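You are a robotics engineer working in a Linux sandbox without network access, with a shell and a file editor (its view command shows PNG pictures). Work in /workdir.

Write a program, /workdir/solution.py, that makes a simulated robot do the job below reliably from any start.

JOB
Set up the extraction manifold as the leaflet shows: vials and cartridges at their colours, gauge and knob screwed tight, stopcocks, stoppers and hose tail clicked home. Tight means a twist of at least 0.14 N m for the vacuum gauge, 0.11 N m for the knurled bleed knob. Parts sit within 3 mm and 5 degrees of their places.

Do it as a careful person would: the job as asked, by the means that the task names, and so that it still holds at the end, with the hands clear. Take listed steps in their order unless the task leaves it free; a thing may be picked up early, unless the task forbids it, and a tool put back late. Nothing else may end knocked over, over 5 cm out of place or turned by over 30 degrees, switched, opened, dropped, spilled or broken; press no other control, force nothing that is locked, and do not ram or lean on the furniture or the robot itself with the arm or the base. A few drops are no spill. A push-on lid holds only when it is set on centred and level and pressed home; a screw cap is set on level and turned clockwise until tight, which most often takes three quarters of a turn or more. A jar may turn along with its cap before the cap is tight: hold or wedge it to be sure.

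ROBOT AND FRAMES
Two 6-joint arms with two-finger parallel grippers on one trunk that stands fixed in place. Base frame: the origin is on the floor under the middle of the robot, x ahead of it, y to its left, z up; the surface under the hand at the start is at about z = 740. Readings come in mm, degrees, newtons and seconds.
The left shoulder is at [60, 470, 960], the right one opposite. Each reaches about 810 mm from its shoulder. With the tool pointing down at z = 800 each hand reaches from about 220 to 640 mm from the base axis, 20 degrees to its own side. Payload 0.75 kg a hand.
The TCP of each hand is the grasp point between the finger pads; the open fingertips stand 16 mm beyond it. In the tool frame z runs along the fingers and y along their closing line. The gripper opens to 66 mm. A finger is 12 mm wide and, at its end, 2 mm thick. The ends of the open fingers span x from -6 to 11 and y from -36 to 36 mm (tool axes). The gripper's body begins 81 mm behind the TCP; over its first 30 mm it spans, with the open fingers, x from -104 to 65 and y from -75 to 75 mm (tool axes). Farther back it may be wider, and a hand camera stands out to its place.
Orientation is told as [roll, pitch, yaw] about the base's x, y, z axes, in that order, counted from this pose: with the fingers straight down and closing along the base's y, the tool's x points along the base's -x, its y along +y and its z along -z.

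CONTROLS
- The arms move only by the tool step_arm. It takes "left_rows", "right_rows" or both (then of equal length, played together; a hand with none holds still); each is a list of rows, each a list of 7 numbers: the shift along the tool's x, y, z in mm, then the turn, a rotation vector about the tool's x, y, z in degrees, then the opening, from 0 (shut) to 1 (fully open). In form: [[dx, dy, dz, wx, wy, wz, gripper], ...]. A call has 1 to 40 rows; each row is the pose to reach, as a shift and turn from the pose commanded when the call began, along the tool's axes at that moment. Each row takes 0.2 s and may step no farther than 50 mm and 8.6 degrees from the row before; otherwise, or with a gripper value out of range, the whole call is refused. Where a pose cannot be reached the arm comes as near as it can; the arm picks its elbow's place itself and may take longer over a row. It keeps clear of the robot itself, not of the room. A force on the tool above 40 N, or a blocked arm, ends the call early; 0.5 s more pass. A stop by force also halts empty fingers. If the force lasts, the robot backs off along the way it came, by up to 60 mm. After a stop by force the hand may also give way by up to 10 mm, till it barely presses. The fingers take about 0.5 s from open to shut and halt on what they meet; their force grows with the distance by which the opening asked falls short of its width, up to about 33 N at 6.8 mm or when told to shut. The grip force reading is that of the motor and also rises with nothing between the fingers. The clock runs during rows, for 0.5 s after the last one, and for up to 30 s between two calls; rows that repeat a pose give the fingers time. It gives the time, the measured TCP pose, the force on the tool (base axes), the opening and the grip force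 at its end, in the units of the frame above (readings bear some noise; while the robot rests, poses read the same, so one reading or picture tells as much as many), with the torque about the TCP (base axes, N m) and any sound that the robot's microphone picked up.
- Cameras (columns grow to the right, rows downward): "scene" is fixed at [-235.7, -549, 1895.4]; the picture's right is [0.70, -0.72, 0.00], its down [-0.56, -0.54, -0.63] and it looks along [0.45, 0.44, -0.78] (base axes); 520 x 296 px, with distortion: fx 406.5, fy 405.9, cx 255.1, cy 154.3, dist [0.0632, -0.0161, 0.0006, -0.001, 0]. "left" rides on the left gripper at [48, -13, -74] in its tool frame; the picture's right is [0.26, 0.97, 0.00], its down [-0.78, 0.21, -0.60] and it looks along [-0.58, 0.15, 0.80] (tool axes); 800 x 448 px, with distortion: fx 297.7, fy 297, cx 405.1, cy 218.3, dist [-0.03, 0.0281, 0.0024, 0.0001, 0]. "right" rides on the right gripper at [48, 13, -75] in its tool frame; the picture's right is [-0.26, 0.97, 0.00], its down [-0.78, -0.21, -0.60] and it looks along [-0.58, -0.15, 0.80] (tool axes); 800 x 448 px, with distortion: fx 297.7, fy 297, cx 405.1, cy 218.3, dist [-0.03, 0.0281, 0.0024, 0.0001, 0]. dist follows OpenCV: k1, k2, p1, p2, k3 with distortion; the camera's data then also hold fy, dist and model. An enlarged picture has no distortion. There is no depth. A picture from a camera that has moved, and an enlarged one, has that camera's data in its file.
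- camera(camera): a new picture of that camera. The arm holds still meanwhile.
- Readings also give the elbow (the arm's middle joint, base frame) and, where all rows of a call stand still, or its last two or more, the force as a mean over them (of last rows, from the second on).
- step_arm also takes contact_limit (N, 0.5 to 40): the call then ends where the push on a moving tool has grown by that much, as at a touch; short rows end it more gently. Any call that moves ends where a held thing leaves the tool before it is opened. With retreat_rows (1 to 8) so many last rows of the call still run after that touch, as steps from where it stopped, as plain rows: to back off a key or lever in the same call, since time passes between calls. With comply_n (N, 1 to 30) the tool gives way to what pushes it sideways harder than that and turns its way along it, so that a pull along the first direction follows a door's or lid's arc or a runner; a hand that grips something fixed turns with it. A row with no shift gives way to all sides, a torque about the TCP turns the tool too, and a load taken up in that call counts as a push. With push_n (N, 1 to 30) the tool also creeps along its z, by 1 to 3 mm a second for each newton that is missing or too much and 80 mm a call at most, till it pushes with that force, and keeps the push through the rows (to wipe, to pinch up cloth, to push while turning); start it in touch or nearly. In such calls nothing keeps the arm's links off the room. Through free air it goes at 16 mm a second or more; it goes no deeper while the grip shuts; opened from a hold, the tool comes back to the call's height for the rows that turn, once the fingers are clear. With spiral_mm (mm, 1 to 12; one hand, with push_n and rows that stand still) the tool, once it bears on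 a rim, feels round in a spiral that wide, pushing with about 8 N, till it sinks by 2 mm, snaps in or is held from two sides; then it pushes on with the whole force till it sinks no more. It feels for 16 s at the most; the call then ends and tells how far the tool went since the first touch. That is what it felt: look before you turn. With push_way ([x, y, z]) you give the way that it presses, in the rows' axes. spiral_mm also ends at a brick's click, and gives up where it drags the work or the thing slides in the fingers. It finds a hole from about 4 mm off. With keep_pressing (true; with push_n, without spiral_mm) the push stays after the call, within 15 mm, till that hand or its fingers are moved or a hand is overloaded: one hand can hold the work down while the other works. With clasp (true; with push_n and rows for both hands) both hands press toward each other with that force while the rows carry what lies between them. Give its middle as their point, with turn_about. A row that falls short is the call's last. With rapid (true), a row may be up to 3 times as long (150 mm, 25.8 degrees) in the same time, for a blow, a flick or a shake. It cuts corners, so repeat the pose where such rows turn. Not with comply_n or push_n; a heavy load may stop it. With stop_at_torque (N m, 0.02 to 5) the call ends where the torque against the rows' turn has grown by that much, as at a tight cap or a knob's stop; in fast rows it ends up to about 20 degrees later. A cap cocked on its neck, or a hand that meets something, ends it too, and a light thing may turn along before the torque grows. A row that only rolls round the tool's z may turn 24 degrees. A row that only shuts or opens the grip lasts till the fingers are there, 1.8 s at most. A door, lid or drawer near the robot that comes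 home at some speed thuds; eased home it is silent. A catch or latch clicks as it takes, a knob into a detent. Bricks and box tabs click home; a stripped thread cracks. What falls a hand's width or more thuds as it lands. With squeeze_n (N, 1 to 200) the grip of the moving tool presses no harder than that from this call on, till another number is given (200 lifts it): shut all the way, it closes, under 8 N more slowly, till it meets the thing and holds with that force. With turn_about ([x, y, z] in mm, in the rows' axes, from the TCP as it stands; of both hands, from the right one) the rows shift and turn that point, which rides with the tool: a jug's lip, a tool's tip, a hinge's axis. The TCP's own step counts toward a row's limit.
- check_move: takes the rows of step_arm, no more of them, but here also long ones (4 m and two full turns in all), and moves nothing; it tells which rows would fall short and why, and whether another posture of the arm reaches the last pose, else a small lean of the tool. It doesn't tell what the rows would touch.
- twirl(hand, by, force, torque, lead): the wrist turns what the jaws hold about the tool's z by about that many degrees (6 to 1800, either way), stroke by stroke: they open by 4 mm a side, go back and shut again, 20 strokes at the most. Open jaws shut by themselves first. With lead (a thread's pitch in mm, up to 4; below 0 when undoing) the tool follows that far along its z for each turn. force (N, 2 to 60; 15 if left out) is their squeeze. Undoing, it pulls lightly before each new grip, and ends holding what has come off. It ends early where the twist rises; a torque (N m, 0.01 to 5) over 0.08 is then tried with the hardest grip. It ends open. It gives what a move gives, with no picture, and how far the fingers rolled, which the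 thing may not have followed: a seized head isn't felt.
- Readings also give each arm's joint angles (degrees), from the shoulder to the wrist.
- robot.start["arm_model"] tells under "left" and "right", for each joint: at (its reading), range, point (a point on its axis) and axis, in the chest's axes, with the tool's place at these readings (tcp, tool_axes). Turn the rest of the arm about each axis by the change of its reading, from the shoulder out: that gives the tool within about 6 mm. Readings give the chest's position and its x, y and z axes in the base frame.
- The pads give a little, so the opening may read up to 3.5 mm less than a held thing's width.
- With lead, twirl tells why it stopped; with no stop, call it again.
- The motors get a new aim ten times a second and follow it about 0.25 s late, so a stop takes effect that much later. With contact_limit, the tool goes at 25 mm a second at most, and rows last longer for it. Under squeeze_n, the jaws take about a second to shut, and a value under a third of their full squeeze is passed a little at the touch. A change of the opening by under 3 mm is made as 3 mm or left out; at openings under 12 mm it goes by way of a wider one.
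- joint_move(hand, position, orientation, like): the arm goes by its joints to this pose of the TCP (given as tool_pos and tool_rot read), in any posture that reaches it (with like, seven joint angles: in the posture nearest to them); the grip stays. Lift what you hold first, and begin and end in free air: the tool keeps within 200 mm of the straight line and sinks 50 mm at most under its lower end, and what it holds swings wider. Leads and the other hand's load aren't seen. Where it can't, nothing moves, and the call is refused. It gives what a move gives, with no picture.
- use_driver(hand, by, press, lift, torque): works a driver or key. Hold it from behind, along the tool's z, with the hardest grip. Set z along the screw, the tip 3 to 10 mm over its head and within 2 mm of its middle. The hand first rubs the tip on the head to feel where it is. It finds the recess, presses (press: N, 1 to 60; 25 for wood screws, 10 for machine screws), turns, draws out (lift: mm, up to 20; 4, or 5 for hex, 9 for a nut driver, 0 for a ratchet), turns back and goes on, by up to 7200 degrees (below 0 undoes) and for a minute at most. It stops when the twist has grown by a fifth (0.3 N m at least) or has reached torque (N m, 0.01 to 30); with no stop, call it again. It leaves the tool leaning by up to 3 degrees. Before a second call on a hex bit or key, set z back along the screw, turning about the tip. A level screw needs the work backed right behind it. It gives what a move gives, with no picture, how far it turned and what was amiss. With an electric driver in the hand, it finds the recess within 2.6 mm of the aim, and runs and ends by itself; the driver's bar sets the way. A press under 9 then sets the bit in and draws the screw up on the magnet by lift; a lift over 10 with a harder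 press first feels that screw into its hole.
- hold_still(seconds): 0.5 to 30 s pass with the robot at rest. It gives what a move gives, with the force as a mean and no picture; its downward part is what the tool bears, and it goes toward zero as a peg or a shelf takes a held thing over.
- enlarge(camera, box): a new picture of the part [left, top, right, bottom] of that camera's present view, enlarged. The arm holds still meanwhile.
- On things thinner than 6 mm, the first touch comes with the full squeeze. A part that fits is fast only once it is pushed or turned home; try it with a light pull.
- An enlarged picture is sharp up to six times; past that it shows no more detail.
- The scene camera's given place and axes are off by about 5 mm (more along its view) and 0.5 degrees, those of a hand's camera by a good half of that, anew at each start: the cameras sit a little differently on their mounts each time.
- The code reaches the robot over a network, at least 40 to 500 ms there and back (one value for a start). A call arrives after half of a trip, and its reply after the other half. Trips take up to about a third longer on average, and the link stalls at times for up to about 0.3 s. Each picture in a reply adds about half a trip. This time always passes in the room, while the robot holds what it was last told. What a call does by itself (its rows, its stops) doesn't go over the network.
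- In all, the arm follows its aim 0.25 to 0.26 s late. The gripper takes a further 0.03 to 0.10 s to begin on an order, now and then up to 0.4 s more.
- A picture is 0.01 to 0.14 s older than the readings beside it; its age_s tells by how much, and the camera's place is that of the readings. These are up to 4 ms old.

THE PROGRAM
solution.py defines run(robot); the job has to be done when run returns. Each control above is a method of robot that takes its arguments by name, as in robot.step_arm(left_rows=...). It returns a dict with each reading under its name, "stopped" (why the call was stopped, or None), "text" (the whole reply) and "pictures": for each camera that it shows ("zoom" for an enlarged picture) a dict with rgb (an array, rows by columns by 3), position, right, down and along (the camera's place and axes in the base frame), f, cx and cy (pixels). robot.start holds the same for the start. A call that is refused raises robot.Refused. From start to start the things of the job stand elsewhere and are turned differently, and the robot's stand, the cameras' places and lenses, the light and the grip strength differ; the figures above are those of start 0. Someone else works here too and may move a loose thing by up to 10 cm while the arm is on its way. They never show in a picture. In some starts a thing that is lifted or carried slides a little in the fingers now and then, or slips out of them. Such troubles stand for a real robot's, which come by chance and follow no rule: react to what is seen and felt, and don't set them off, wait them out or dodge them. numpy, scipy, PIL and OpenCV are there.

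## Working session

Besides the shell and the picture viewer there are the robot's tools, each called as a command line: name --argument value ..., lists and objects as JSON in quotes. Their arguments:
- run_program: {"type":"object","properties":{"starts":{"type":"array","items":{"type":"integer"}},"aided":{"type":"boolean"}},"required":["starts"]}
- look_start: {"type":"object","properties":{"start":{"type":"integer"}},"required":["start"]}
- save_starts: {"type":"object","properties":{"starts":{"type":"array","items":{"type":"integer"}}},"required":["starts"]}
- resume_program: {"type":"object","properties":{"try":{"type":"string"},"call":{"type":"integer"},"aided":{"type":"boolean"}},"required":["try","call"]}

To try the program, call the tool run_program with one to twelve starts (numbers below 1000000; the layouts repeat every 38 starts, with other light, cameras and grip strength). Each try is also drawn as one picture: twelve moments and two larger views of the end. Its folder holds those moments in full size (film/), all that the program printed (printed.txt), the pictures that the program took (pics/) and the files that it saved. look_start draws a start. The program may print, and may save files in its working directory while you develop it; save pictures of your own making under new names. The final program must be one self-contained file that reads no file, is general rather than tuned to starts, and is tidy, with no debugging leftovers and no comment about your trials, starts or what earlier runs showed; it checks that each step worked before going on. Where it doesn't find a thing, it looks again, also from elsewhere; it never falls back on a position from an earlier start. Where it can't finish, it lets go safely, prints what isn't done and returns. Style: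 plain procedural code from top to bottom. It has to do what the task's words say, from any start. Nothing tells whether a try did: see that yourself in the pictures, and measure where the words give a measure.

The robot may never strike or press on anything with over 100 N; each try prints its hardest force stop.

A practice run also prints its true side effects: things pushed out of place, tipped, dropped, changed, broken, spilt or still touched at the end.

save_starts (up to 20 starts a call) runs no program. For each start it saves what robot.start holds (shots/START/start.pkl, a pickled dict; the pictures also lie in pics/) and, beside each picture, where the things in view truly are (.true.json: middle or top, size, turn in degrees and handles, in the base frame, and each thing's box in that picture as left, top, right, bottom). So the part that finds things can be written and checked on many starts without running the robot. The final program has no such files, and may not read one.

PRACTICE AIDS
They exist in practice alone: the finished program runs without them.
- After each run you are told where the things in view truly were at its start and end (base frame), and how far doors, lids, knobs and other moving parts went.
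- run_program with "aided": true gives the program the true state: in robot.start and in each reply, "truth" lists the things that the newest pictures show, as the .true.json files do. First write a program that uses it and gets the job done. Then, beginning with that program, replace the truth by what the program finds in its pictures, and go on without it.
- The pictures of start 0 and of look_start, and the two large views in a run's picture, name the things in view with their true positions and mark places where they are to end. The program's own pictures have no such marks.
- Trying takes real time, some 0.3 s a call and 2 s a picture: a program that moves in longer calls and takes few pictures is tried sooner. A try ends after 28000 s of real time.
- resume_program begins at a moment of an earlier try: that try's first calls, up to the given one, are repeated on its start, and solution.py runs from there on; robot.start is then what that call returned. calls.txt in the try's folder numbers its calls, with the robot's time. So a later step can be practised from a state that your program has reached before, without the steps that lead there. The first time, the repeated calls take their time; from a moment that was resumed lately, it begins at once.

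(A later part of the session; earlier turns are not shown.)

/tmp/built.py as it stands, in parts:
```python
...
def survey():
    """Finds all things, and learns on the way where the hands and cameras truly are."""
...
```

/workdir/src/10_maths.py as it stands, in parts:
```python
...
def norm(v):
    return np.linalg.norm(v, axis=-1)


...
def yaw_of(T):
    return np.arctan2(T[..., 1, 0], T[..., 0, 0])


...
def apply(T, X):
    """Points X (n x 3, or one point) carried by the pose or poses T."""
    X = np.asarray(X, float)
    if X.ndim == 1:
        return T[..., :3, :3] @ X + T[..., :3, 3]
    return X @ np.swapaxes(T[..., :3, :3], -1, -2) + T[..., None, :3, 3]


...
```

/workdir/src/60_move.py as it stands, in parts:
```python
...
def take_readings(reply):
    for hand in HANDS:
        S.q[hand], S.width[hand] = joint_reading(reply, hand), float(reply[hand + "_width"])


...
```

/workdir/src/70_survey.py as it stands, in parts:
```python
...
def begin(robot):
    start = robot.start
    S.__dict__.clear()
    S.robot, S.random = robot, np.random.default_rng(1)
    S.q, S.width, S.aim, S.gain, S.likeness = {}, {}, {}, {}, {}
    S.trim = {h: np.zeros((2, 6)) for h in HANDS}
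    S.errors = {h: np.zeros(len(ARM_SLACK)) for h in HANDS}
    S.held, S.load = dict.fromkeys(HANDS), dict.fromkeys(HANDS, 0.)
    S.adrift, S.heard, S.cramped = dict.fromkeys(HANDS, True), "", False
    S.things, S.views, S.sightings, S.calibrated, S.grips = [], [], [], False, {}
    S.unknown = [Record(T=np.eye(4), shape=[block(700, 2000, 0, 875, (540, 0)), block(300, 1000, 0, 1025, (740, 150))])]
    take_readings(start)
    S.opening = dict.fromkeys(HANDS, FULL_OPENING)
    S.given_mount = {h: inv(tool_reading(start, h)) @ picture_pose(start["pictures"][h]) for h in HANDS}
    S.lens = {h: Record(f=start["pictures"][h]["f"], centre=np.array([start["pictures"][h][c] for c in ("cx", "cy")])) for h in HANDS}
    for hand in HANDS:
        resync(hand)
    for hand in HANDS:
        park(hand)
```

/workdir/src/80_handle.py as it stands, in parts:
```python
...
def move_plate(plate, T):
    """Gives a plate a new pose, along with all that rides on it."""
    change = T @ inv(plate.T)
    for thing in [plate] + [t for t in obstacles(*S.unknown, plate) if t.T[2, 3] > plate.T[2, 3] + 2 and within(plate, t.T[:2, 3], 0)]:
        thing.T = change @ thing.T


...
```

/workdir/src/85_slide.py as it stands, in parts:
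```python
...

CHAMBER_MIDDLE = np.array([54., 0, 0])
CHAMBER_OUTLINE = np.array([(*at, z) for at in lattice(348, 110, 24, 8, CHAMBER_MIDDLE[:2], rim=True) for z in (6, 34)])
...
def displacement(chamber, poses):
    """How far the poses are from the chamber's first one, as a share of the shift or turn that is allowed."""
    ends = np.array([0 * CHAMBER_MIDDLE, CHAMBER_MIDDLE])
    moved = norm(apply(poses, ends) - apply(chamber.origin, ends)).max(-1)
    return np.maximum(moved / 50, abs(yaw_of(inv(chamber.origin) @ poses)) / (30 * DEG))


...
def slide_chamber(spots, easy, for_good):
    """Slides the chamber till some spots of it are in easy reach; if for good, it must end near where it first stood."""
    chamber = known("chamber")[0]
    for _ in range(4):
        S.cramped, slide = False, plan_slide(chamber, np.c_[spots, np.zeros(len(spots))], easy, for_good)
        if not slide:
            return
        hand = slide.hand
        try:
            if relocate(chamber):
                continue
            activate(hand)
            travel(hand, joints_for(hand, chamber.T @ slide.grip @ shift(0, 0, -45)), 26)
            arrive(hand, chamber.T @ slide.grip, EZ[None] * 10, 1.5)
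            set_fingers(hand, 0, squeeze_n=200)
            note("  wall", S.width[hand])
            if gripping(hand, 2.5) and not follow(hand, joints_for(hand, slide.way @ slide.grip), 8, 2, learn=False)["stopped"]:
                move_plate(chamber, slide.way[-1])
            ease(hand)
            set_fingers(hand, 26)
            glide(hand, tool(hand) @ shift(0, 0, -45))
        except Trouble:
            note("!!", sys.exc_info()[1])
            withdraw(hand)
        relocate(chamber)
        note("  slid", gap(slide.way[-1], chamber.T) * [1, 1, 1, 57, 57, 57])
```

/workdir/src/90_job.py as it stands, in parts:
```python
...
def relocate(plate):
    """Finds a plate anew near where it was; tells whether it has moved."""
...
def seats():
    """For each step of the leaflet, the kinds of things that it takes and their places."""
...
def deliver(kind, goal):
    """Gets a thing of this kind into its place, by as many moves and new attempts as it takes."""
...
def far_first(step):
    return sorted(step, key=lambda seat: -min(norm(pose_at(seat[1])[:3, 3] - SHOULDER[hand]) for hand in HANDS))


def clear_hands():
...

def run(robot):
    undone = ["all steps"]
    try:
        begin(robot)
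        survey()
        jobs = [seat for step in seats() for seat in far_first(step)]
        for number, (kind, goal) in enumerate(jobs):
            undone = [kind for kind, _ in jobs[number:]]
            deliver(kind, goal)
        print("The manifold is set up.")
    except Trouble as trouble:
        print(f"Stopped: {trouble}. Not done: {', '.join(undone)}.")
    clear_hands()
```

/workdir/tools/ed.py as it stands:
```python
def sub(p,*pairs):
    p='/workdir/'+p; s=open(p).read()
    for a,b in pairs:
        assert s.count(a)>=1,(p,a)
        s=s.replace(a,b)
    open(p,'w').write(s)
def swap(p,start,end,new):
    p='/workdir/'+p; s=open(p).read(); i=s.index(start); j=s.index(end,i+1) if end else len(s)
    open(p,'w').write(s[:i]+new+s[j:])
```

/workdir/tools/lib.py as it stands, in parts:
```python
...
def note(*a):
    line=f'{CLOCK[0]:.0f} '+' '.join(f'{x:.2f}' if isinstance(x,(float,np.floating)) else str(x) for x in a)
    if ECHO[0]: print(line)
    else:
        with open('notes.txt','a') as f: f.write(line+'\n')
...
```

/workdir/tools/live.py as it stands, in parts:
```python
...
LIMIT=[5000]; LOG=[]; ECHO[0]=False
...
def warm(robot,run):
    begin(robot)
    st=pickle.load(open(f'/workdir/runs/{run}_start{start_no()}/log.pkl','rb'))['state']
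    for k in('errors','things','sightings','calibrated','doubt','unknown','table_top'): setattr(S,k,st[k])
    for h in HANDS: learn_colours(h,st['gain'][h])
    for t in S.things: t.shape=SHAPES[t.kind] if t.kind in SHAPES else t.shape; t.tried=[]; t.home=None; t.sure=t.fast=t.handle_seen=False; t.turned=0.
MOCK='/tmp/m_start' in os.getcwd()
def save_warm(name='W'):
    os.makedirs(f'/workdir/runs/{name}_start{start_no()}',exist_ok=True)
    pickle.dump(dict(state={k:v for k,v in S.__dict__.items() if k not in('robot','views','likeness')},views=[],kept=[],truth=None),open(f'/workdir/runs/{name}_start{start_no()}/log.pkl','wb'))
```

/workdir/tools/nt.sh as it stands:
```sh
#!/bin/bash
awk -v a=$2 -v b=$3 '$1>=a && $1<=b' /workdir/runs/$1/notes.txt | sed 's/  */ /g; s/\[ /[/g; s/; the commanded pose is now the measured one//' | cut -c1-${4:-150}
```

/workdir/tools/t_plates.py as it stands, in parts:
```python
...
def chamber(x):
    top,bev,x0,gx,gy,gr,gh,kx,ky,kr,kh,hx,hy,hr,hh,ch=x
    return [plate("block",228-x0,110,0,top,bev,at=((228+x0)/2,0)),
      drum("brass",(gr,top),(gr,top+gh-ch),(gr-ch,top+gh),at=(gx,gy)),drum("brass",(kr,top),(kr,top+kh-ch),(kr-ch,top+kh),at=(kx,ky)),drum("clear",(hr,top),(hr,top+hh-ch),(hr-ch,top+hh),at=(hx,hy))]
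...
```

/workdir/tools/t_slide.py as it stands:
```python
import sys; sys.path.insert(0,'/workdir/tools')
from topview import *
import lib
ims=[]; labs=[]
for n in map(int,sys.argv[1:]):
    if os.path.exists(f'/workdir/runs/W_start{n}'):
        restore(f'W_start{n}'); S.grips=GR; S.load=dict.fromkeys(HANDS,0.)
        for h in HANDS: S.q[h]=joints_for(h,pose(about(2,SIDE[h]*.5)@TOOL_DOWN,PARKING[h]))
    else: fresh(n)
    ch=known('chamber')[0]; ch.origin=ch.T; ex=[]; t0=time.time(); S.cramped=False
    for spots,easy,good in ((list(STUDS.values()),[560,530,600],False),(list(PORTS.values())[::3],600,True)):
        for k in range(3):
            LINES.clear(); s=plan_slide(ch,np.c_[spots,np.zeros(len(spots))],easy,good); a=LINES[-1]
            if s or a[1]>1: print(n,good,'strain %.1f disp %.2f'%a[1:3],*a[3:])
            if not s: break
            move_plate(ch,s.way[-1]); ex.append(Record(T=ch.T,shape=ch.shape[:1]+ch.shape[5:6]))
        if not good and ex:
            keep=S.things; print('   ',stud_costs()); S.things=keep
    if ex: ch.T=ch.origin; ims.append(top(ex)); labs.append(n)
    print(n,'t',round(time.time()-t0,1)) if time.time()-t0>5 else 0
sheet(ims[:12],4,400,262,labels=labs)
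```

```bash
cd /workdir; cat > /tmp/e4.py <<'EOF'
import sys; sys.path.insert(0,'/workdir/tools')
from ed import *
sub('src/85_slide.py',('''    """How far the poses are from the chamber's first one, as a share of the shift or turn that is allowed."""
    ends = np.array([0 * CHAMBER_MIDDLE, CHAMBER_MIDDLE])
    moved = norm(apply(poses, ends) - apply(chamber.origin, ends)).max(-1)
    return np.maximum(moved / 50, abs(yaw_of(inv(chamber.origin) @ poses)) / (30 * DEG))
''','''    """How far the chamber has been slid in all when it is at the poses, as a share of the shift or turn that is allowed."""
    ends, slid = np.array([0 * CHAMBER_MIDDLE, CHAMBER_MIDDLE]), S.slid @ inv(chamber.T) @ poses
    return np.maximum(norm(apply(slid, ends) - ends).max(-1) / 50, abs(yaw_of(slid)) / (30 * DEG))
'''),
('''        hand = slide.hand
        try:
            if relocate(chamber):
                continue
''','''        if relocate(chamber):
            continue
        hand, before = slide.hand, chamber.T
        try:
'''),
('''        note("  slid"''','''        S.slid = S.slid @ inv(before) @ chamber.T
        note("  slid"'''),
('''CHAMBER_MIDDLE = np''','''EASY_REACH = {"gauge": 560, "knob": 500, "hose tail": 600, "port": 600}
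CHAMBER_MIDDLE = np'''))
sub('src/70_survey.py',('''    take_readings(start)
''','''    S.slid = np.eye(4)
    take_readings(start)
'''))
swap('src/90_job.py','def run(robot)',None,'''def do_steps(undone):
    """Takes the leaflet's steps in their order, and strikes off what is done."""
    steps = seats()
    undone[:] = [kind for step in steps for kind, _ in step]
    slide_chamber(list(STUDS.values()), [EASY_REACH[kind] for kind in STUDS], False)
    for step in steps:
        if step[0][0] == "carrier":
            slide_chamber(list(PORTS.values()), EASY_REACH["port"], True)
        for kind, goal in far_first(step):
            deliver(kind, goal)
            undone.remove(kind)


def run(robot):
    undone = ["all steps"]
    try:
        begin(robot)
        survey()
        do_steps(undone)
        print("The manifold is set up.")
    except Trouble as trouble:
        print(f"Stopped: {trouble}. Not done: {', '.join(undone)}.")
    clear_hands()
''')
sub('tools/t_slide.py',('ch.origin=ch.T;','ch.origin=ch.T; S.slid=np.eye(4);'),('move_plate(ch,s.way[-1]);','S.slid=S.slid@inv(ch.T)@s.way[-1]; move_plate(ch,s.way[-1]);'),('[560,530,600]','[EASY_REACH[k] for k in STUDS]'))
EOF
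python /tmp/e4.py; python tools/t_slide.py $(seq 0 37) 2>&1 | sed 's/array//g; s/np.float64//g; s/\(\.[0-9][0-9]\)[0-9]*/\1/g; s/  */ /g; s/[][()]//g' | grep -v None
cat > solution.py <<'EOF'
import sys; sys.path.insert(0,'/workdir/tools')
from live import *
@guarded
def run(robot):
    LIMIT[0]=1500
    if MOCK: warm(robot,'W')
    else: begin(robot); survey(); save_warm()
    steps=seats()
    slide_chamber(list(STUDS.values()), [EASY_REACH[kind] for kind in STUDS], False)
    for step in steps[:2]:
        for kind,g in far_first(step): deliver(kind,g)
    slide_chamber(list(PORTS.values()), EASY_REACH["port"], True)
    clear_hands()
EOF
timeout 500 python tools/mock.py 21 | tail -5; grep -c . /tmp/m_start21/notes.txt; grep 'slid\|!!\|wall' /tmp/m_start21/notes.txt | cut -c1-200
```

```text
2 False strain 4.7 disp 0.00 16 'left', 118., -25., 114.,  -7.07, -31.19, -11.02, 4.67, 1.61, 1.93
 knob r cost 9.2 90deg tilt 20 r12.9 | gauge r cost 5.1 285deg tilt 0 r22 |
6 True strain 5.1 disp 0.00 8 'left',  88., -52., 114., 31.26, 7.6 , 10.58, 9.05, 1.66, 2.52
12 False strain 5.4 disp 0.00 525 'left', -43., 52., 114., -27.82, 1.99, 6.14, 1.15, 1.24, 2.49
 knob l cost 11.7 45deg tilt 0 r12.9 | gauge l cost 4.9 285deg tilt 0 r22 |
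15 False strain 5.6 disp 0.00 665 'left', 118., 5., 113., -25.71, 18.62, 6.43, 1.59, 1.38, 2.47
 knob l cost 11.7 45deg tilt 0 r12.9 | gauge l cost 4.8 285deg tilt 0 r22 |
15 t 5.1
19 False strain 8.6 disp 0.00 1500 'left',  92., -52., 114., -40.48, -27.18, -28.09, 38.54, 3.16, 2.78
 knob l cost 9.1 90deg tilt -10 r12.9 | gauge l cost 4.9 285deg tilt 0 r22 |
19 True strain 67.5 disp 0.98 232 'left', 118., 22., 114., 10.05, 33.01, 8.81, 0.06, 1.20, 0.76
19 t 6.7
20 False strain 32.6 disp 0.00 1500 'left',  47., 52., 114., -84.91, 83.9 , 21.4 , 5.46, 1.46, 4.32
 knob l cost 9.5 90deg tilt -10 r12.9 | gauge l cost 4.8 285deg tilt 0 r22 |
20 True strain 152.2 disp 2.39 1500 'left',  85., 52., 113.,  31.99, -82.23, -19.69, 0.52, 1.34, 1.92
20 t 7.9
21 False strain 34.0 disp 0.00 1500 'left',  89., -52., 114., -89.21, -56.05, -36.16, 8.37, 1.70, 3.52
 knob l cost 9.1 90deg tilt -10 r12.9 | gauge l cost 4.8 285deg tilt 0 r22 |
21 True strain 135.4 disp 2.11 1389 'left',  88., -52., 114., 23.2 , 76.38, 17.8 , 0.59, 1.23, 1.73
21 t 5.4
24 False strain 8.2 disp 0.00 1500 'left', 118., -25., 114.,  64.02, -44.11, -5.64, 0.36, 1.40, 2.69
 knob r cost 9.2 90deg tilt 20 r12.9 | gauge r cost 4.8 285deg tilt 0 r22 |
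24 True strain 102.3 disp 1.55 1132 'left', -43., 52., 114., -48.71, 12.65, 6.2 , 0.21, 1.20, 1.03
24 t 6.0
29 False strain 4.5 disp 0.00 93 'left',  92., -52., 114., -26.45, -10.04, -8.7 , 2.38, 1.35, 1.18
 knob l cost 9.1 90deg tilt -10 r12.9 | gauge l cost 5.9 285deg tilt 0 r22 |
30 False strain 16.6 disp 0.00 1500 'left',  88., -52., 114., -51.96, -47.67, -20.12, 1.07, 1.26, 2.65
 knob l cost 9.1 90deg tilt -10 r12.9 | gauge l cost 5.0 285deg tilt 0 r22 |
30 True strain 93.6 disp 1.41 893 'left',  50., -52., 113.,  9.76, 40.07, 1.86, 1.08, 1.36, 0.82
lib.Trouble: no way to turn the gauge

cpu 13 calls 139 MB 186
mock time 278
116
8 slide 34.02 0.00 1500 ('left', array([ 89., -52., 114.]), (array([-80.77, -59.86, -39.98]), np.float64(17.207689184834553), np.float64(2.146425505041423), np.float64(3.534495701531432)))
24   wall 0.00
33   slid [35.82 63.01  0.    0.   -0.   39.98]
33 slide 34.02 0.00 1500 ('left', array([ 89., -52., 114.]), (array([-88.85, -43.27, -32.86]), np.float64(6.964703790649538), np.float64(1.6342762353321727), np.float64(3.4220807921068377)))
46   wall 0.00
54   slid [59.63 55.27 -0.    0.   -0.   32.86]
54 slide 34.02 0.00 1500 ('left', array([ 89., -52., 114.]), (array([-78.22, -56.8 , -32.93]), np.float64(7.984262669347841), np.float64(1.6852541792670894), np.float64(3.394431546500434)))
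67   wall 0.00
77   slid [43.27 60.81 -0.   -0.   -0.   32.93]
77 slide 34.02 0.00 1500 ('left', array([ 89., -52., 114.]), (array([-75.77, -55.71, -29.72]), np.float64(3.709359949173031), np.float64(1.471509043258363), np.float64(3.552774771875514)))
88   wall 0.00
99   slid [45.13 59.15 -0.   -0.   -0.   29.72]
203 !! no way to turn the gauge
218 !! no way to turn the gauge
233 !! no way to turn the gauge
244 !! no way to turn the gauge
255 !! no way to turn the gauge
267 !! no way to turn the gauge
278 !! no way to turn the gauge
```

run_program --starts '[21,20,15]'

```text
start 21: the program ran to its end; ended at 886 s after 385 calls; force stops 1, the hardest at 40 N; side effects: none; picture: runs/025_start21/film.png
truly, at the start (base frame, mm): glass manifold chamber middle [552.0, 135.0, 797.0], turned -80.0 degrees; vial carrier middle [340.0, 420.0, 788.0], turned -94.0 degrees; manifold cover middle [736.0, 495.0, 772.0], turned 141.0 degrees; red collection vial middle [565.0, 407.0, 786.0], turned -102.0 degrees; red extraction cartridge middle [578.0, -81.0, 782.0], turned -41.0 degrees; yellow collection vial middle [556.0, 533.0, 786.0], turned -119.0 degrees; yellow extraction cartridge middle [630.0, -149.0, 782.0], turned -79.0 degrees; green collection vial middle [433.0, 303.0, 786.0], turned 59.0 degrees; green extraction cartridge middle [519.0, -78.0, 782.0], turned 95.0 degrees; blue collection vial middle [480.0, 462.0, 786.0], turned -147.0 degrees; blue extraction cartridge middle [555.0, -227.0, 790.0], turned -90.0 degrees; stopcock middle [491.0, -139.0, 769.0], turned -90.0 degrees; stopcock middle [491.0, -183.0, 769.0], turned -90.0 degrees; stopcock middle [491.0, -227.0, 769.0], turned -90.0 degrees; stopcock middle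 [469.0, -337.0, 745.0], turned 100.0 degrees; port stopper middle [425.0, -33.0, 746.0], turned 94.0 degrees
truly, at the end (base frame, mm): glass manifold chamber middle [552.0, 135.0, 797.0], turned -80.0 degrees; vial carrier middle [340.0, 420.0, 788.0], turned -94.0 degrees; manifold cover middle [736.0, 495.0, 772.0], turned 141.0 degrees; red collection vial middle [565.0, 407.0, 786.0], turned -102.0 degrees; red extraction cartridge middle [578.0, -81.0, 782.0], turned -41.0 degrees; yellow collection vial middle [556.0, 533.0, 786.0], turned -119.0 degrees; yellow extraction cartridge middle [630.0, -149.0, 782.0], turned -79.0 degrees; green collection vial middle [433.0, 303.0, 786.0], turned 59.0 degrees; blue collection vial middle [480.0, 462.0, 786.0], turned -147.0 degrees; blue extraction cartridge middle [555.0, -227.0, 790.0], turned -90.0 degrees; stopcock middle [491.0, -139.0, 769.0], turned -90.0 degrees; stopcock middle [491.0, -183.0, 769.0], turned -90.0 degrees; stopcock middle [491.0, -227.0, 769.0], turned -90.0 degrees; stopcock middle [469.0, -337.0, 745.0], turned 100.0 degrees; port stopper middle [425.0, -33.0, 746.0], turned 94.0 degrees; vacuum gauge middle [390.0, -255.0, 776.0], turned -90.0 degrees
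lib.Trouble: no grip for the hose tail

cpu 96 calls 385 MB 519

start 20: the program ran to its end; ended at 499 s after 211 calls; force stops 0; side effects: none; picture: runs/025_start20/film.png
truly, at the start (base frame, mm): glass manifold chamber middle [470.0, 70.0, 797.0], turned -1.0 degrees; vial carrier middle [273.0, 442.0, 788.0], turned -88.0 degrees; manifold cover middle [642.0, 458.0, 772.0], turned 104.0 degrees; red collection vial middle [302.0, 274.0, 786.0], turned -84.0 degrees; red extraction cartridge middle [621.0, -194.0, 782.0], turned 18.0 degrees; yellow collection vial middle [363.0, 494.0, 786.0], turned -129.0 degrees; yellow extraction cartridge middle [636.0, -271.0, 782.0], turned 145.0 degrees; green collection vial middle [469.0, 276.0, 786.0], turned -95.0 degrees; green extraction cartridge middle [469.0, -174.0, 790.0], turned -102.0 degrees; blue collection vial middle [489.0, 462.0, 786.0], turned -128.0 degrees; blue extraction cartridge middle [683.0, -182.0, 782.0], turned 60.0 degrees; stopcock middle [406.0, -160.0, 769.0], turned -102.0 degrees; stopcock middle [397.0, -203.0, 769.0], turned -102.0 degrees; stopcock middle [388.0, -246.0, 769.0], turned -102.0 degrees; stopcock middle [580.0, -270.0, 745.0], turned 30.0 degrees; port stopper middle [351.0, -149.0, 763.0], turned -102.0 degrees
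truly, at the end (base frame, mm): glass manifold chamber middle [469.0, 71.0, 797.0], turned -1.0 degrees; vial carrier middle [273.0, 442.0, 788.0], turned -88.0 degrees; manifold cover middle [642.0, 458.0, 772.0], turned 104.0 degrees; red collection vial middle [302.0, 274.0, 786.0], turned -84.0 degrees; yellow collection vial middle [363.0, 494.0, 786.0], turned -129.0 degrees; green collection vial middle [469.0, 276.0, 786.0], turned -95.0 degrees; green extraction cartridge middle [469.0, -174.0, 790.0], turned -102.0 degrees; blue collection vial middle [489.0, 462.0, 786.0], turned -128.0 degrees; stopcock middle [406.0, -160.0, 769.0], turned -102.0 degrees; stopcock middle [397.0, -203.0, 769.0], turned -102.0 degrees; stopcock middle [388.0, -246.0, 769.0], turned -102.0 degrees; port stopper middle [351.0, -149.0, 763.0], turned -102.0 degrees; port stopper middle [342.0, -192.0, 763.0], turned -102.0 degrees; vacuum gauge middle [234.0, -305.0, 759.0], turned 167.0 degrees; knurled bleed knob middle [294.0, -236.0, 770.0], turned -79.0 degrees; hose tail middle [301.0, -92.0, 747.0], turned -162.0 degrees
lib.Trouble: no grip for the hose tail

cpu 79 calls 211 MB 519

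start 15: the program ran to its end; ended at 1502 s after 792 calls; force stops 0; side effects: spe gauge is still touched; picture: runs/025_start15/film.png
truly, at the start (base frame, mm): glass manifold chamber middle [417.0, 129.0, 797.0], turned 6.0 degrees; vial carrier middle [242.0, 349.0, 788.0], turned -87.0 degrees; manifold cover middle [531.0, 487.0, 772.0], turned -100.0 degrees; red collection vial middle [412.0, 451.0, 786.0], turned -77.0 degrees; red extraction cartridge middle [455.0, -183.0, 790.0], turned -90.0 degrees; yellow collection vial middle [363.0, 611.0, 786.0], turned -72.0 degrees; yellow extraction cartridge middle [532.0, -226.0, 782.0], turned -159.0 degrees; green collection vial middle [349.0, 266.0, 786.0], turned -60.0 degrees; green extraction cartridge middle [552.0, -107.0, 782.0], turned -70.0 degrees; blue collection vial middle [418.0, 364.0, 786.0], turned -113.0 degrees; blue extraction cartridge middle [455.0, -227.0, 790.0], turned -90.0 degrees; stopcock middle [446.0, -79.0, 745.0], turned -105.0 degrees; stopcock middle [391.0, -183.0, 769.0], turned -90.0 degrees; stopcock middle [391.0, -227.0, 769.0], turned -90.0 degrees; stopcock middle [493.0, -357.0, 745.0], turned -152.0 degrees; port stopper middle [278.0, 11.0, 746.0], turned -5.0 degrees
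truly, at the end (base frame, mm): glass manifold chamber middle [406.0, 130.0, 797.0], turned 4.0 degrees; vial carrier middle [242.0, 349.0, 788.0], turned -87.0 degrees; manifold cover middle [531.0, 487.0, 772.0], turned -100.0 degrees; red collection vial middle [412.0, 451.0, 786.0], turned -77.0 degrees; red extraction cartridge middle [455.0, -183.0, 790.0], turned -90.0 degrees; yellow collection vial middle [363.0, 611.0, 786.0], turned -72.0 degrees; yellow extraction cartridge middle [532.0, -226.0, 782.0], turned -159.0 degrees; green collection vial middle [349.0, 266.0, 786.0], turned -60.0 degrees; green extraction cartridge middle [552.0, -107.0, 782.0], turned -70.0 degrees; blue collection vial middle [418.0, 364.0, 786.0], turned -113.0 degrees; blue extraction cartridge middle [455.0, -227.0, 790.0], turned -90.0 degrees; stopcock middle [446.0, -79.0, 745.0], turned -105.0 degrees; stopcock middle [391.0, -183.0, 769.0], turned -90.0 degrees; stopcock middle [391.0, -227.0, 769.0], turned -90.0 degrees; stopcock middle [493.0, -357.0, 745.0], turned -152.0 degrees; port stopper middle [278.0, 11.0, 746.0], turned -5.0 degrees
RuntimeError: dev time limit

cpu 114 calls 792 MB 835
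```

```bash
cd /workdir; for n in 21 20 15; do echo == $n; grep 'slid\|!!\|wall\|no grip\|stopped in\|DONE' runs/025_start$n/notes.txt | sed 's/array//g; s/np.float64//g; s/\(\.[0-9][0-9]\)[0-9]*/\1/g; s/  */ /g; s/[][()]//g' | cut -c1-150 | head -32; done
```

```text
== 21
207 slide 33.91 0.00 1500 'left',  89., -52., 114., -89.21, -56.05, -36.16, 8.37, 1.70, 3.52
260 wall 7.80
270 slid 49.04 65.26 -0.4 -0.01 0.38 36.42
270 slide 33.86 0.02 1500 'left',  89., -52., 114., -75.77, -55.71, -29.72, 3.70, 1.47, 3.55
286 wall 7.80
294 slid 46.58 61.03 -1.13 0.18 -0.05 29.6 
294 slide 34.63 0.05 1500 'left',  89., -52., 114., -63.77, -57.32, -35.9 , 20.82, 2.33, 3.51
310 wall 7.80
320 slid 26.26 52.64 1.48 -0.31 -0.06 35.55
320 slide 34.44 0.10 1500 'left',  89., -52., 114., -76.34, -64.16, -33.73, 7.87, 1.67, 3.41
333 wall 7.80
343 slid 37.21 62.58 -0.24 0.41 -0.15 34.12
458 >> 201 step_arm heard: snap | stopped in row 3 left hand: the force on the tool passed its limit at 40 N the readings are from after the stop; the
458 !! the hose tail slipped out
824 no grip hose tail inf 1.37
824 no grip hose tail inf 1.36
824 !! no grip for the hose tail
840 no grip hose tail inf 1.37
840 no grip hose tail inf 1.36
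840 !! no grip for the hose tail
847 no grip hose tail inf 1.37
847 no grip hose tail inf 1.36
847 !! no grip for the hose tail
861 no grip hose tail inf 1.37
861 no grip hose tail inf 1.36
861 !! no grip for the hose tail
875 no grip hose tail inf 1.37
875 no grip hose tail inf 1.36
875 !! no grip for the hose tail
885 no grip hose tail inf 1.37
885 no grip hose tail inf 1.36
885 !! no grip for the hose tail
== 20
316 slide 35.45 0.00 1500 'left',  85., 52., 113., -86.4 , 56.78, 29.05, 1.10, 1.35, 4.64
342 wall 7.80
350 slid  54.93 -65.56 0.02 -0. 0. -29.03
350 slide 35.58 0.03 1500 'left',  43., 52., 114., -83.05, 102.11, 14.16, 1.87, 1.28, 4.79
364 wall 7.80
372 slid  57.23 -105.21 -0.41 -0.15 -0.01 -14.44
372 slide 35.52 0.04 1500 'left',  89., 52., 114., -88.61, 47.08, 33. , 6.12, 1.59, 4.55
390 wall 7.80
399 slid  55.71 -59.24 1.51 -0.02 0.28 -32.67
399 slide 35.40 0.04 1500 'left',  47., 52., 114., -86.67, 77.93, 19.28, 0.84, 1.23, 4.78
413 wall 7.80
428 slid  64.56 -88.43 4.63 -0.04 -0.76 -19.59
441 no grip hose tail 4.36 inf
441 no grip hose tail 4.32 inf
441 !! no grip for the hose tail
451 no grip hose tail 4.25 inf
451 no grip hose tail 4.21 inf
451 !! no grip for the hose tail
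460 no grip hose tail 4.30 inf
460 no grip hose tail 4.14 inf
460 !! no grip for the hose tail
471 no grip hose tail 4.51 inf
471 no grip hose tail 4.43 inf
471 !! no grip for the hose tail
480 no grip hose tail 4.23 inf
480 no grip hose tail 4.19 inf
480 !! no grip for the hose tail
490 no grip hose tail 4.21 inf
490 no grip hose tail 4.18 inf
490 !! no grip for the hose tail
498 no grip hose tail 4.27 inf
498 no grip hose tail 4.09 inf
== 15
215 slide 5.85 0.00 825 'left', 118., 26., 114., -13.21, 28. , 10.7 , 4.08, 1.43, 2.51
260 wall 7.80
266 slid  9.32 -20.42 -0.44 -0.26 0.11 -10.88
266 slide 6.03 0.02 1034 'left', 118., 26., 114., -18.21, 27.59, 10.51, 0.23, 1.24, 2.40
280 wall 7.80
287 slid  13.82 -20. 0.8 0.11 -0.09 -10.57
287 slide 5.98 0.03 921 'left', 118., 22., 114., -29.97, 55.39, 19.12, 1.69, 1.28, 2.57
306 wall 7.80
314 slid  12.58 -44.17 0.21 0.22 0.05 -19.04
314 slide 5.89 0.04 873 'left', 118., 26., 114., -18.89, 28.32, 13.65, 14.20, 1.94, 2.15
333 wall 7.80
340 slid  14.12 -19.15 -0.21 -0.03 -0.16 -13.69
445 DONE hose tail
1056 DONE knob
1098 !! something is in the gauge's way
1238 !! the chamber is not where it was
1303 !! the chamber is not where it was
1369 !! the chamber is not where it was
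1435 !! the chamber is not where it was
```

```bash
cd /workdir; tools/nt.sh 025_start21 430 520 140 | head -50; echo; tools/nt.sh 025_start21 520 830 140 | grep 'seen\|inspect' | tail -8;  echo; tools/nt.sh 025_start15 1056 1240 140 | grep -v arrive | head -60
```

```text
430 closed 8.10 of 10 7.40
431 closed 8.10 of 10 8.20
434 grip hose tail 0 0.67 60 [2.48 0.45 1. ] [-0.45 1.1 -0.5 ]
434 turn 2.12
441 grip hose tail 0 0.74 64 [3.6 0.06 1.88] [0.03 4.51 0.27]
441 plate chamber 0.89 141 [-0.42 -0.07 0.38 -0.41 0.23 -0.09] sd [0.25 0.49 0.67 0.13]
447 arrive [-0.63 0.54 -1.16]
448 arrive [-0.7 -0.03 0.83]
450 sink 0 [0.99 0.44 9.78] [-5.2, 6.2, 5.5] 8.10
451 sink 5 [0.98 0.56 9.08] [-4.6, 4.9, 9.9] 8.40
453 sink 10 [-3.62 1.92 -7.2 ] [-1.0, 2.5, 9.4] 8.40
455 press 14 [-0.81 -0.26 -2.74] [-10.8, 12.6, 21.3] 8.40
457 press 19 [-1.09 -0.1 -3.27] [-10.2, 12.9, 26.8] 8.70
458 >> 201 step_arm heard: snap | stopped in row 3 (left hand): the force on the tool passed its limit at 40 N (the readings are from after 
458 !! the hose tail slipped out
467 plate chamber 0.82 185 [0.65 -1.38 0.07 -0.18 -0.43 0.11] sd [0.97 0.81 3.28 0.07]
477 inspect hose tail [540. -31. 788.] [('lying', 0.4), ('lying', 0.39), ('leaning', 0.38)]
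508 inspect hose tail [465. -106. 748.] [('leaning', 0.34), ('lying', 0.3), ('upright', 0.28)]
516 inspect hose tail [415. -23. 747.] [('leaning', 0.21), ('lying', 0.15), ('leaning', 0.14)]

571 inspect hose tail [488. 196. 748.] [('lying', 0.36), ('leaning', 0.34), ('lying', 0.28)]
646 inspect hose tail [754. -106. 748.] [('leaning', 0.37), ('lying', 0.35), ('lying', 0.35)]
654 inspect hose tail [498. -131. 766.] [('lying', 0.33), ('lying', 0.33), ('upright', 0.26)]
742 inspect hose tail [746. -106. 748.] [('lying', 0.38), ('lying', 0.38), ('leaning', 0.34)]
751 inspect hose tail [345. -133. 766.] [('leaning', 0.24), ('leaning', 0.19), ('lying', 0.12)]
806 seen hose tail lying 0.71 [752. -106. 748.] 90
824 inspect hose tail [752. -106. 748.] [('lying', 0.54), ('leaning', 0.5), ('lying', 0.48)]
824 seen hose tail lying 0.54 [753. -106. 748.] 88

1056 plate chamber 0.07 203 [0.6 0.03 0.09 0.02 0.13 -0.25] sd [1.25 2.4 1.78 0.54]
1056 DONE knob
1069 inspect gauge [303. -386. 758.] [('inverted', 0.83), ('inverted', 0.68), ('inverted', 0.1)]
1069 seen gauge inverted 0.83 [303. -386. 758.] 179
1069 off gauge [-136.59 -784.16 2.63 -1.78 -177.94 -2.98]
1069 plan gauge right tilt -130 height 18.60 grip 1.49 take 3.13 total 41.31 direct inf ('lying', array([438., 8., 762.]))
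1076 refit gauge 0.87 0.87 242 [-0.67 -1.55 0.14] [-2.42 -0.47 1.33] [0.02 0.04 -1. 777.04]
1084 closed 43.40 of 44 8.50
1086 closed 42.80 of 44 31.50
1088 grip gauge 0 0.67 204 [-0.93 0.2 0.06] [0.61 -0.78 0.85]
1088 turn 1.80
1095 grip gauge 0 0.73 207 [0.14 0.05 -0.28] [-0.01 0.28 -0.3 ]
1098 !! something is in the gauge's way
1099 turn 4.03
1112 grip gauge 0 0.73 206 [-0.02 0.01 0.03] [-0.19 -0.05 -0.19]
1118 sink 0 [0.23 -0.25 -0.14] [-3.3, -4.9, 5.0] 42.80
1130 inspect gauge [391. -9. 762.] [('lying', 0.72), ('lying', 0.42), ('leaning', 0.16)]
1130 seen gauge lying 0.72 [383. -3. 762.] 90
1130 off gauge [-65.75 -272.08 -5.02 -45.23 79.44 46.52]
1130 plan gauge left tilt -80 height 28.20 grip 1.29 take 2.63 total 15.33 direct inf ('lying', array([237., -82., 762.]))
1150 refit gauge 0.97 0.97 357 [-0.43 -0.72 0.11] [-1.34 -0.21 -0.13] [-1. -0.01 -0. 762.05]
1162 closed 42.80 of 44 9.50
1164 closed 42.20 of 44 31.50
1166 grip gauge 0 0.96 308 [-0.34 0.25 -0.12] [-0.25 -0.07 -0.55]
1166 turn 1.38
1169 grip gauge 0 0.97 308 [-0.03 -0. -0.03] [0.67 -0.06 -0.13]
1174 sink 0 [0.88 0.35 0.92] [-0.9, 2.6, 5.1] 42.20
1176 sink 0 [0.88 0.26 0.92] [-5.9, 12.4, 4.7] 42.20
1177 sink 5 [1.09 0.03 0.92] [-1.8, 5.0, 13.3] 42.20
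1178 sink 10 [1.1 -0.18 0.83] [0.6, -2.8, 18.9] 42.20
1183 refit gauge 0.96 0.96 364 [1.21 0.46 0.75] [-0.25 0.14 0.17] [-1. 0.01 -0. 762.79]
1201 inspect gauge [252. -69. 763.] [('lying', 0.77), ('lying', 0.71), ('lying', 0.29)]
1201 seen gauge lying 0.77 [253. -69. 762.] 90
1201 off gauge [-154.45 -342.05 -1.4 -25.1 86.41 31.18]
1201 plan gauge left tilt 40 height 23.40 grip 1.79 take 6.02 total 8.94 direct 8.94 False
1213 refit gauge 0.96 0.97 350 [-0.57 1.19 0.24] [-0.19 0.05 -0.58] [-1. 0.03 -0. 761.97]
1225 closed 42.80 of 44 7.90
1226 closed 42.40 of 44 31.50
1228 grip gauge 0 0.81 287 [0.8 -0.17 0.84] [-0.91 0.18 -1.64]
1228 turn 1.77
1238 grip gauge 0 0.83 286 [-0.12 0.05 -0.04] [-0.35 -0.17 -0.33]
1238 plate chamber 0.05 92 [0.52 -1.67 -0.18 0.03 0.04 -0.46] sd [0.83 3.74 4.87 0.52]
1238 plate chamber 0.03 73 [0. 0.41 -0.01 -0.01 0.02 0.08] sd [2.67 15.66 10.41 2.26]
1238 !! the chamber is not where it was
1240 turn 0.82
```

```bash
cd /workdir; cat tools/show.py; tools/nt.sh 025_start15 1020 1056 140 | tail -12; python tools/show.py c3 o 025_start15 t1030-1057 t1236-1239; cp v/m.png v/a.png; python tools/show.py c3 o 025_start21 t440-478
```

```text
"""dev: show.py [cN] [o] RUN n n n ... : a sheet of logged views (o: with believed outlines); without numbers a list; tN = first view at/after time N"""
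import sys; sys.path.insert(0,'/workdir/tools')
from lib import *
os.system('rm -f /workdir/v/m.png'); ims=[]; labels=[]; args=sys.argv[1:]; cols=3; over=False
for a in args:
    if 'start' in a:
        D,V=restore(a,[]); run=a
        if a==args[-1]:
            for d in D['views']: print(d['n'],d['hand'][0],round(d['t']),d['tag'],round(d['f']/298,1),end='; ')
    elif a[0]=='c': cols=int(a[1:])
    elif a=='o': over=True
    else:
        if a[0]=='t': lo,_,hi=a[1:].partition('-'); ns=[v.n for v in V if float(lo)-.5<=v.t<=float(hi or lo)+.5]
        elif '-' in a: ns=range(int(a.split('-')[0]),int(a.split('-')[1])+1)
        else: ns=[int(a)]
        for n in ns:
            v=V[n]; im=cv2.imread(f'/workdir/runs/{run}/views/{n}.png',-1); v.rgb=im[...,:3].copy(); im=im[...,2::-1].copy()
            if over:
                for k,T in v.T.values():
                    for _,_,uv in paint(v,inv(camera_of(v))@T,SHAPES[k])[1]: cv2.polylines(im,[np.rint(uv.clip(-1e4,1e4)*16).astype(np.int32)],True,(0,255,0),1,cv2.LINE_AA,4)
            ims.append(im); labels.append(f"{run[:3]}/{run.split('start')[1]} #{n} t{v.t:.0f} {v.tag}")
if ims: w=min(800,1600//cols); sheet(ims,cols,w,int(w*.56),labels=labels)
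1024 stroke 2100.00 short 5.36 [0.8, 1.07, 1.38] [18.2, -12.5, 0.2] [6.87 4.09 2.1 ] 24.60 33.20
1024 resistance 1.23 0
1027 refit knob 0.65 0.65 177 [6. 4.03 0.65] [-0.47 -0.34 1.03] [0.01 -0.01 1. 781.29]
1033 stroke 2130.00 short 8.64 [0.07, -0.62, -0.07] [14.4, -2.0, -2.2] [19.02 8.44 7.71] 24.40 33.20
1033 resistance -0.22 0
1040 stroke 2160.00 short 5.47 [0.66, 1.14, 1.21] [13.9, -6.0, -3.9] [12.19 8.81 5.9 ] 24.60 32.20
1040 resistance 1.03 1
1047 stroke 2190.00 short 6.11 [1.14, 1.51, 1.49] [24.5, -14.7, -2.3] [12.56 8.61 4.59] 24.60 32.80
1047 resistance 1.10 2
1054 plate chamber 0.06 134 [1.72 0.65 0.09 0.01 0.03 -0.05] sd [4.6 2.09 8.75 0.5 ]
1056 plate chamber 0.07 203 [0.6 0.03 0.09 0.02 0.13 -0.25] sd [1.25 2.4 1.78 0.54]
1056 DONE knob
```

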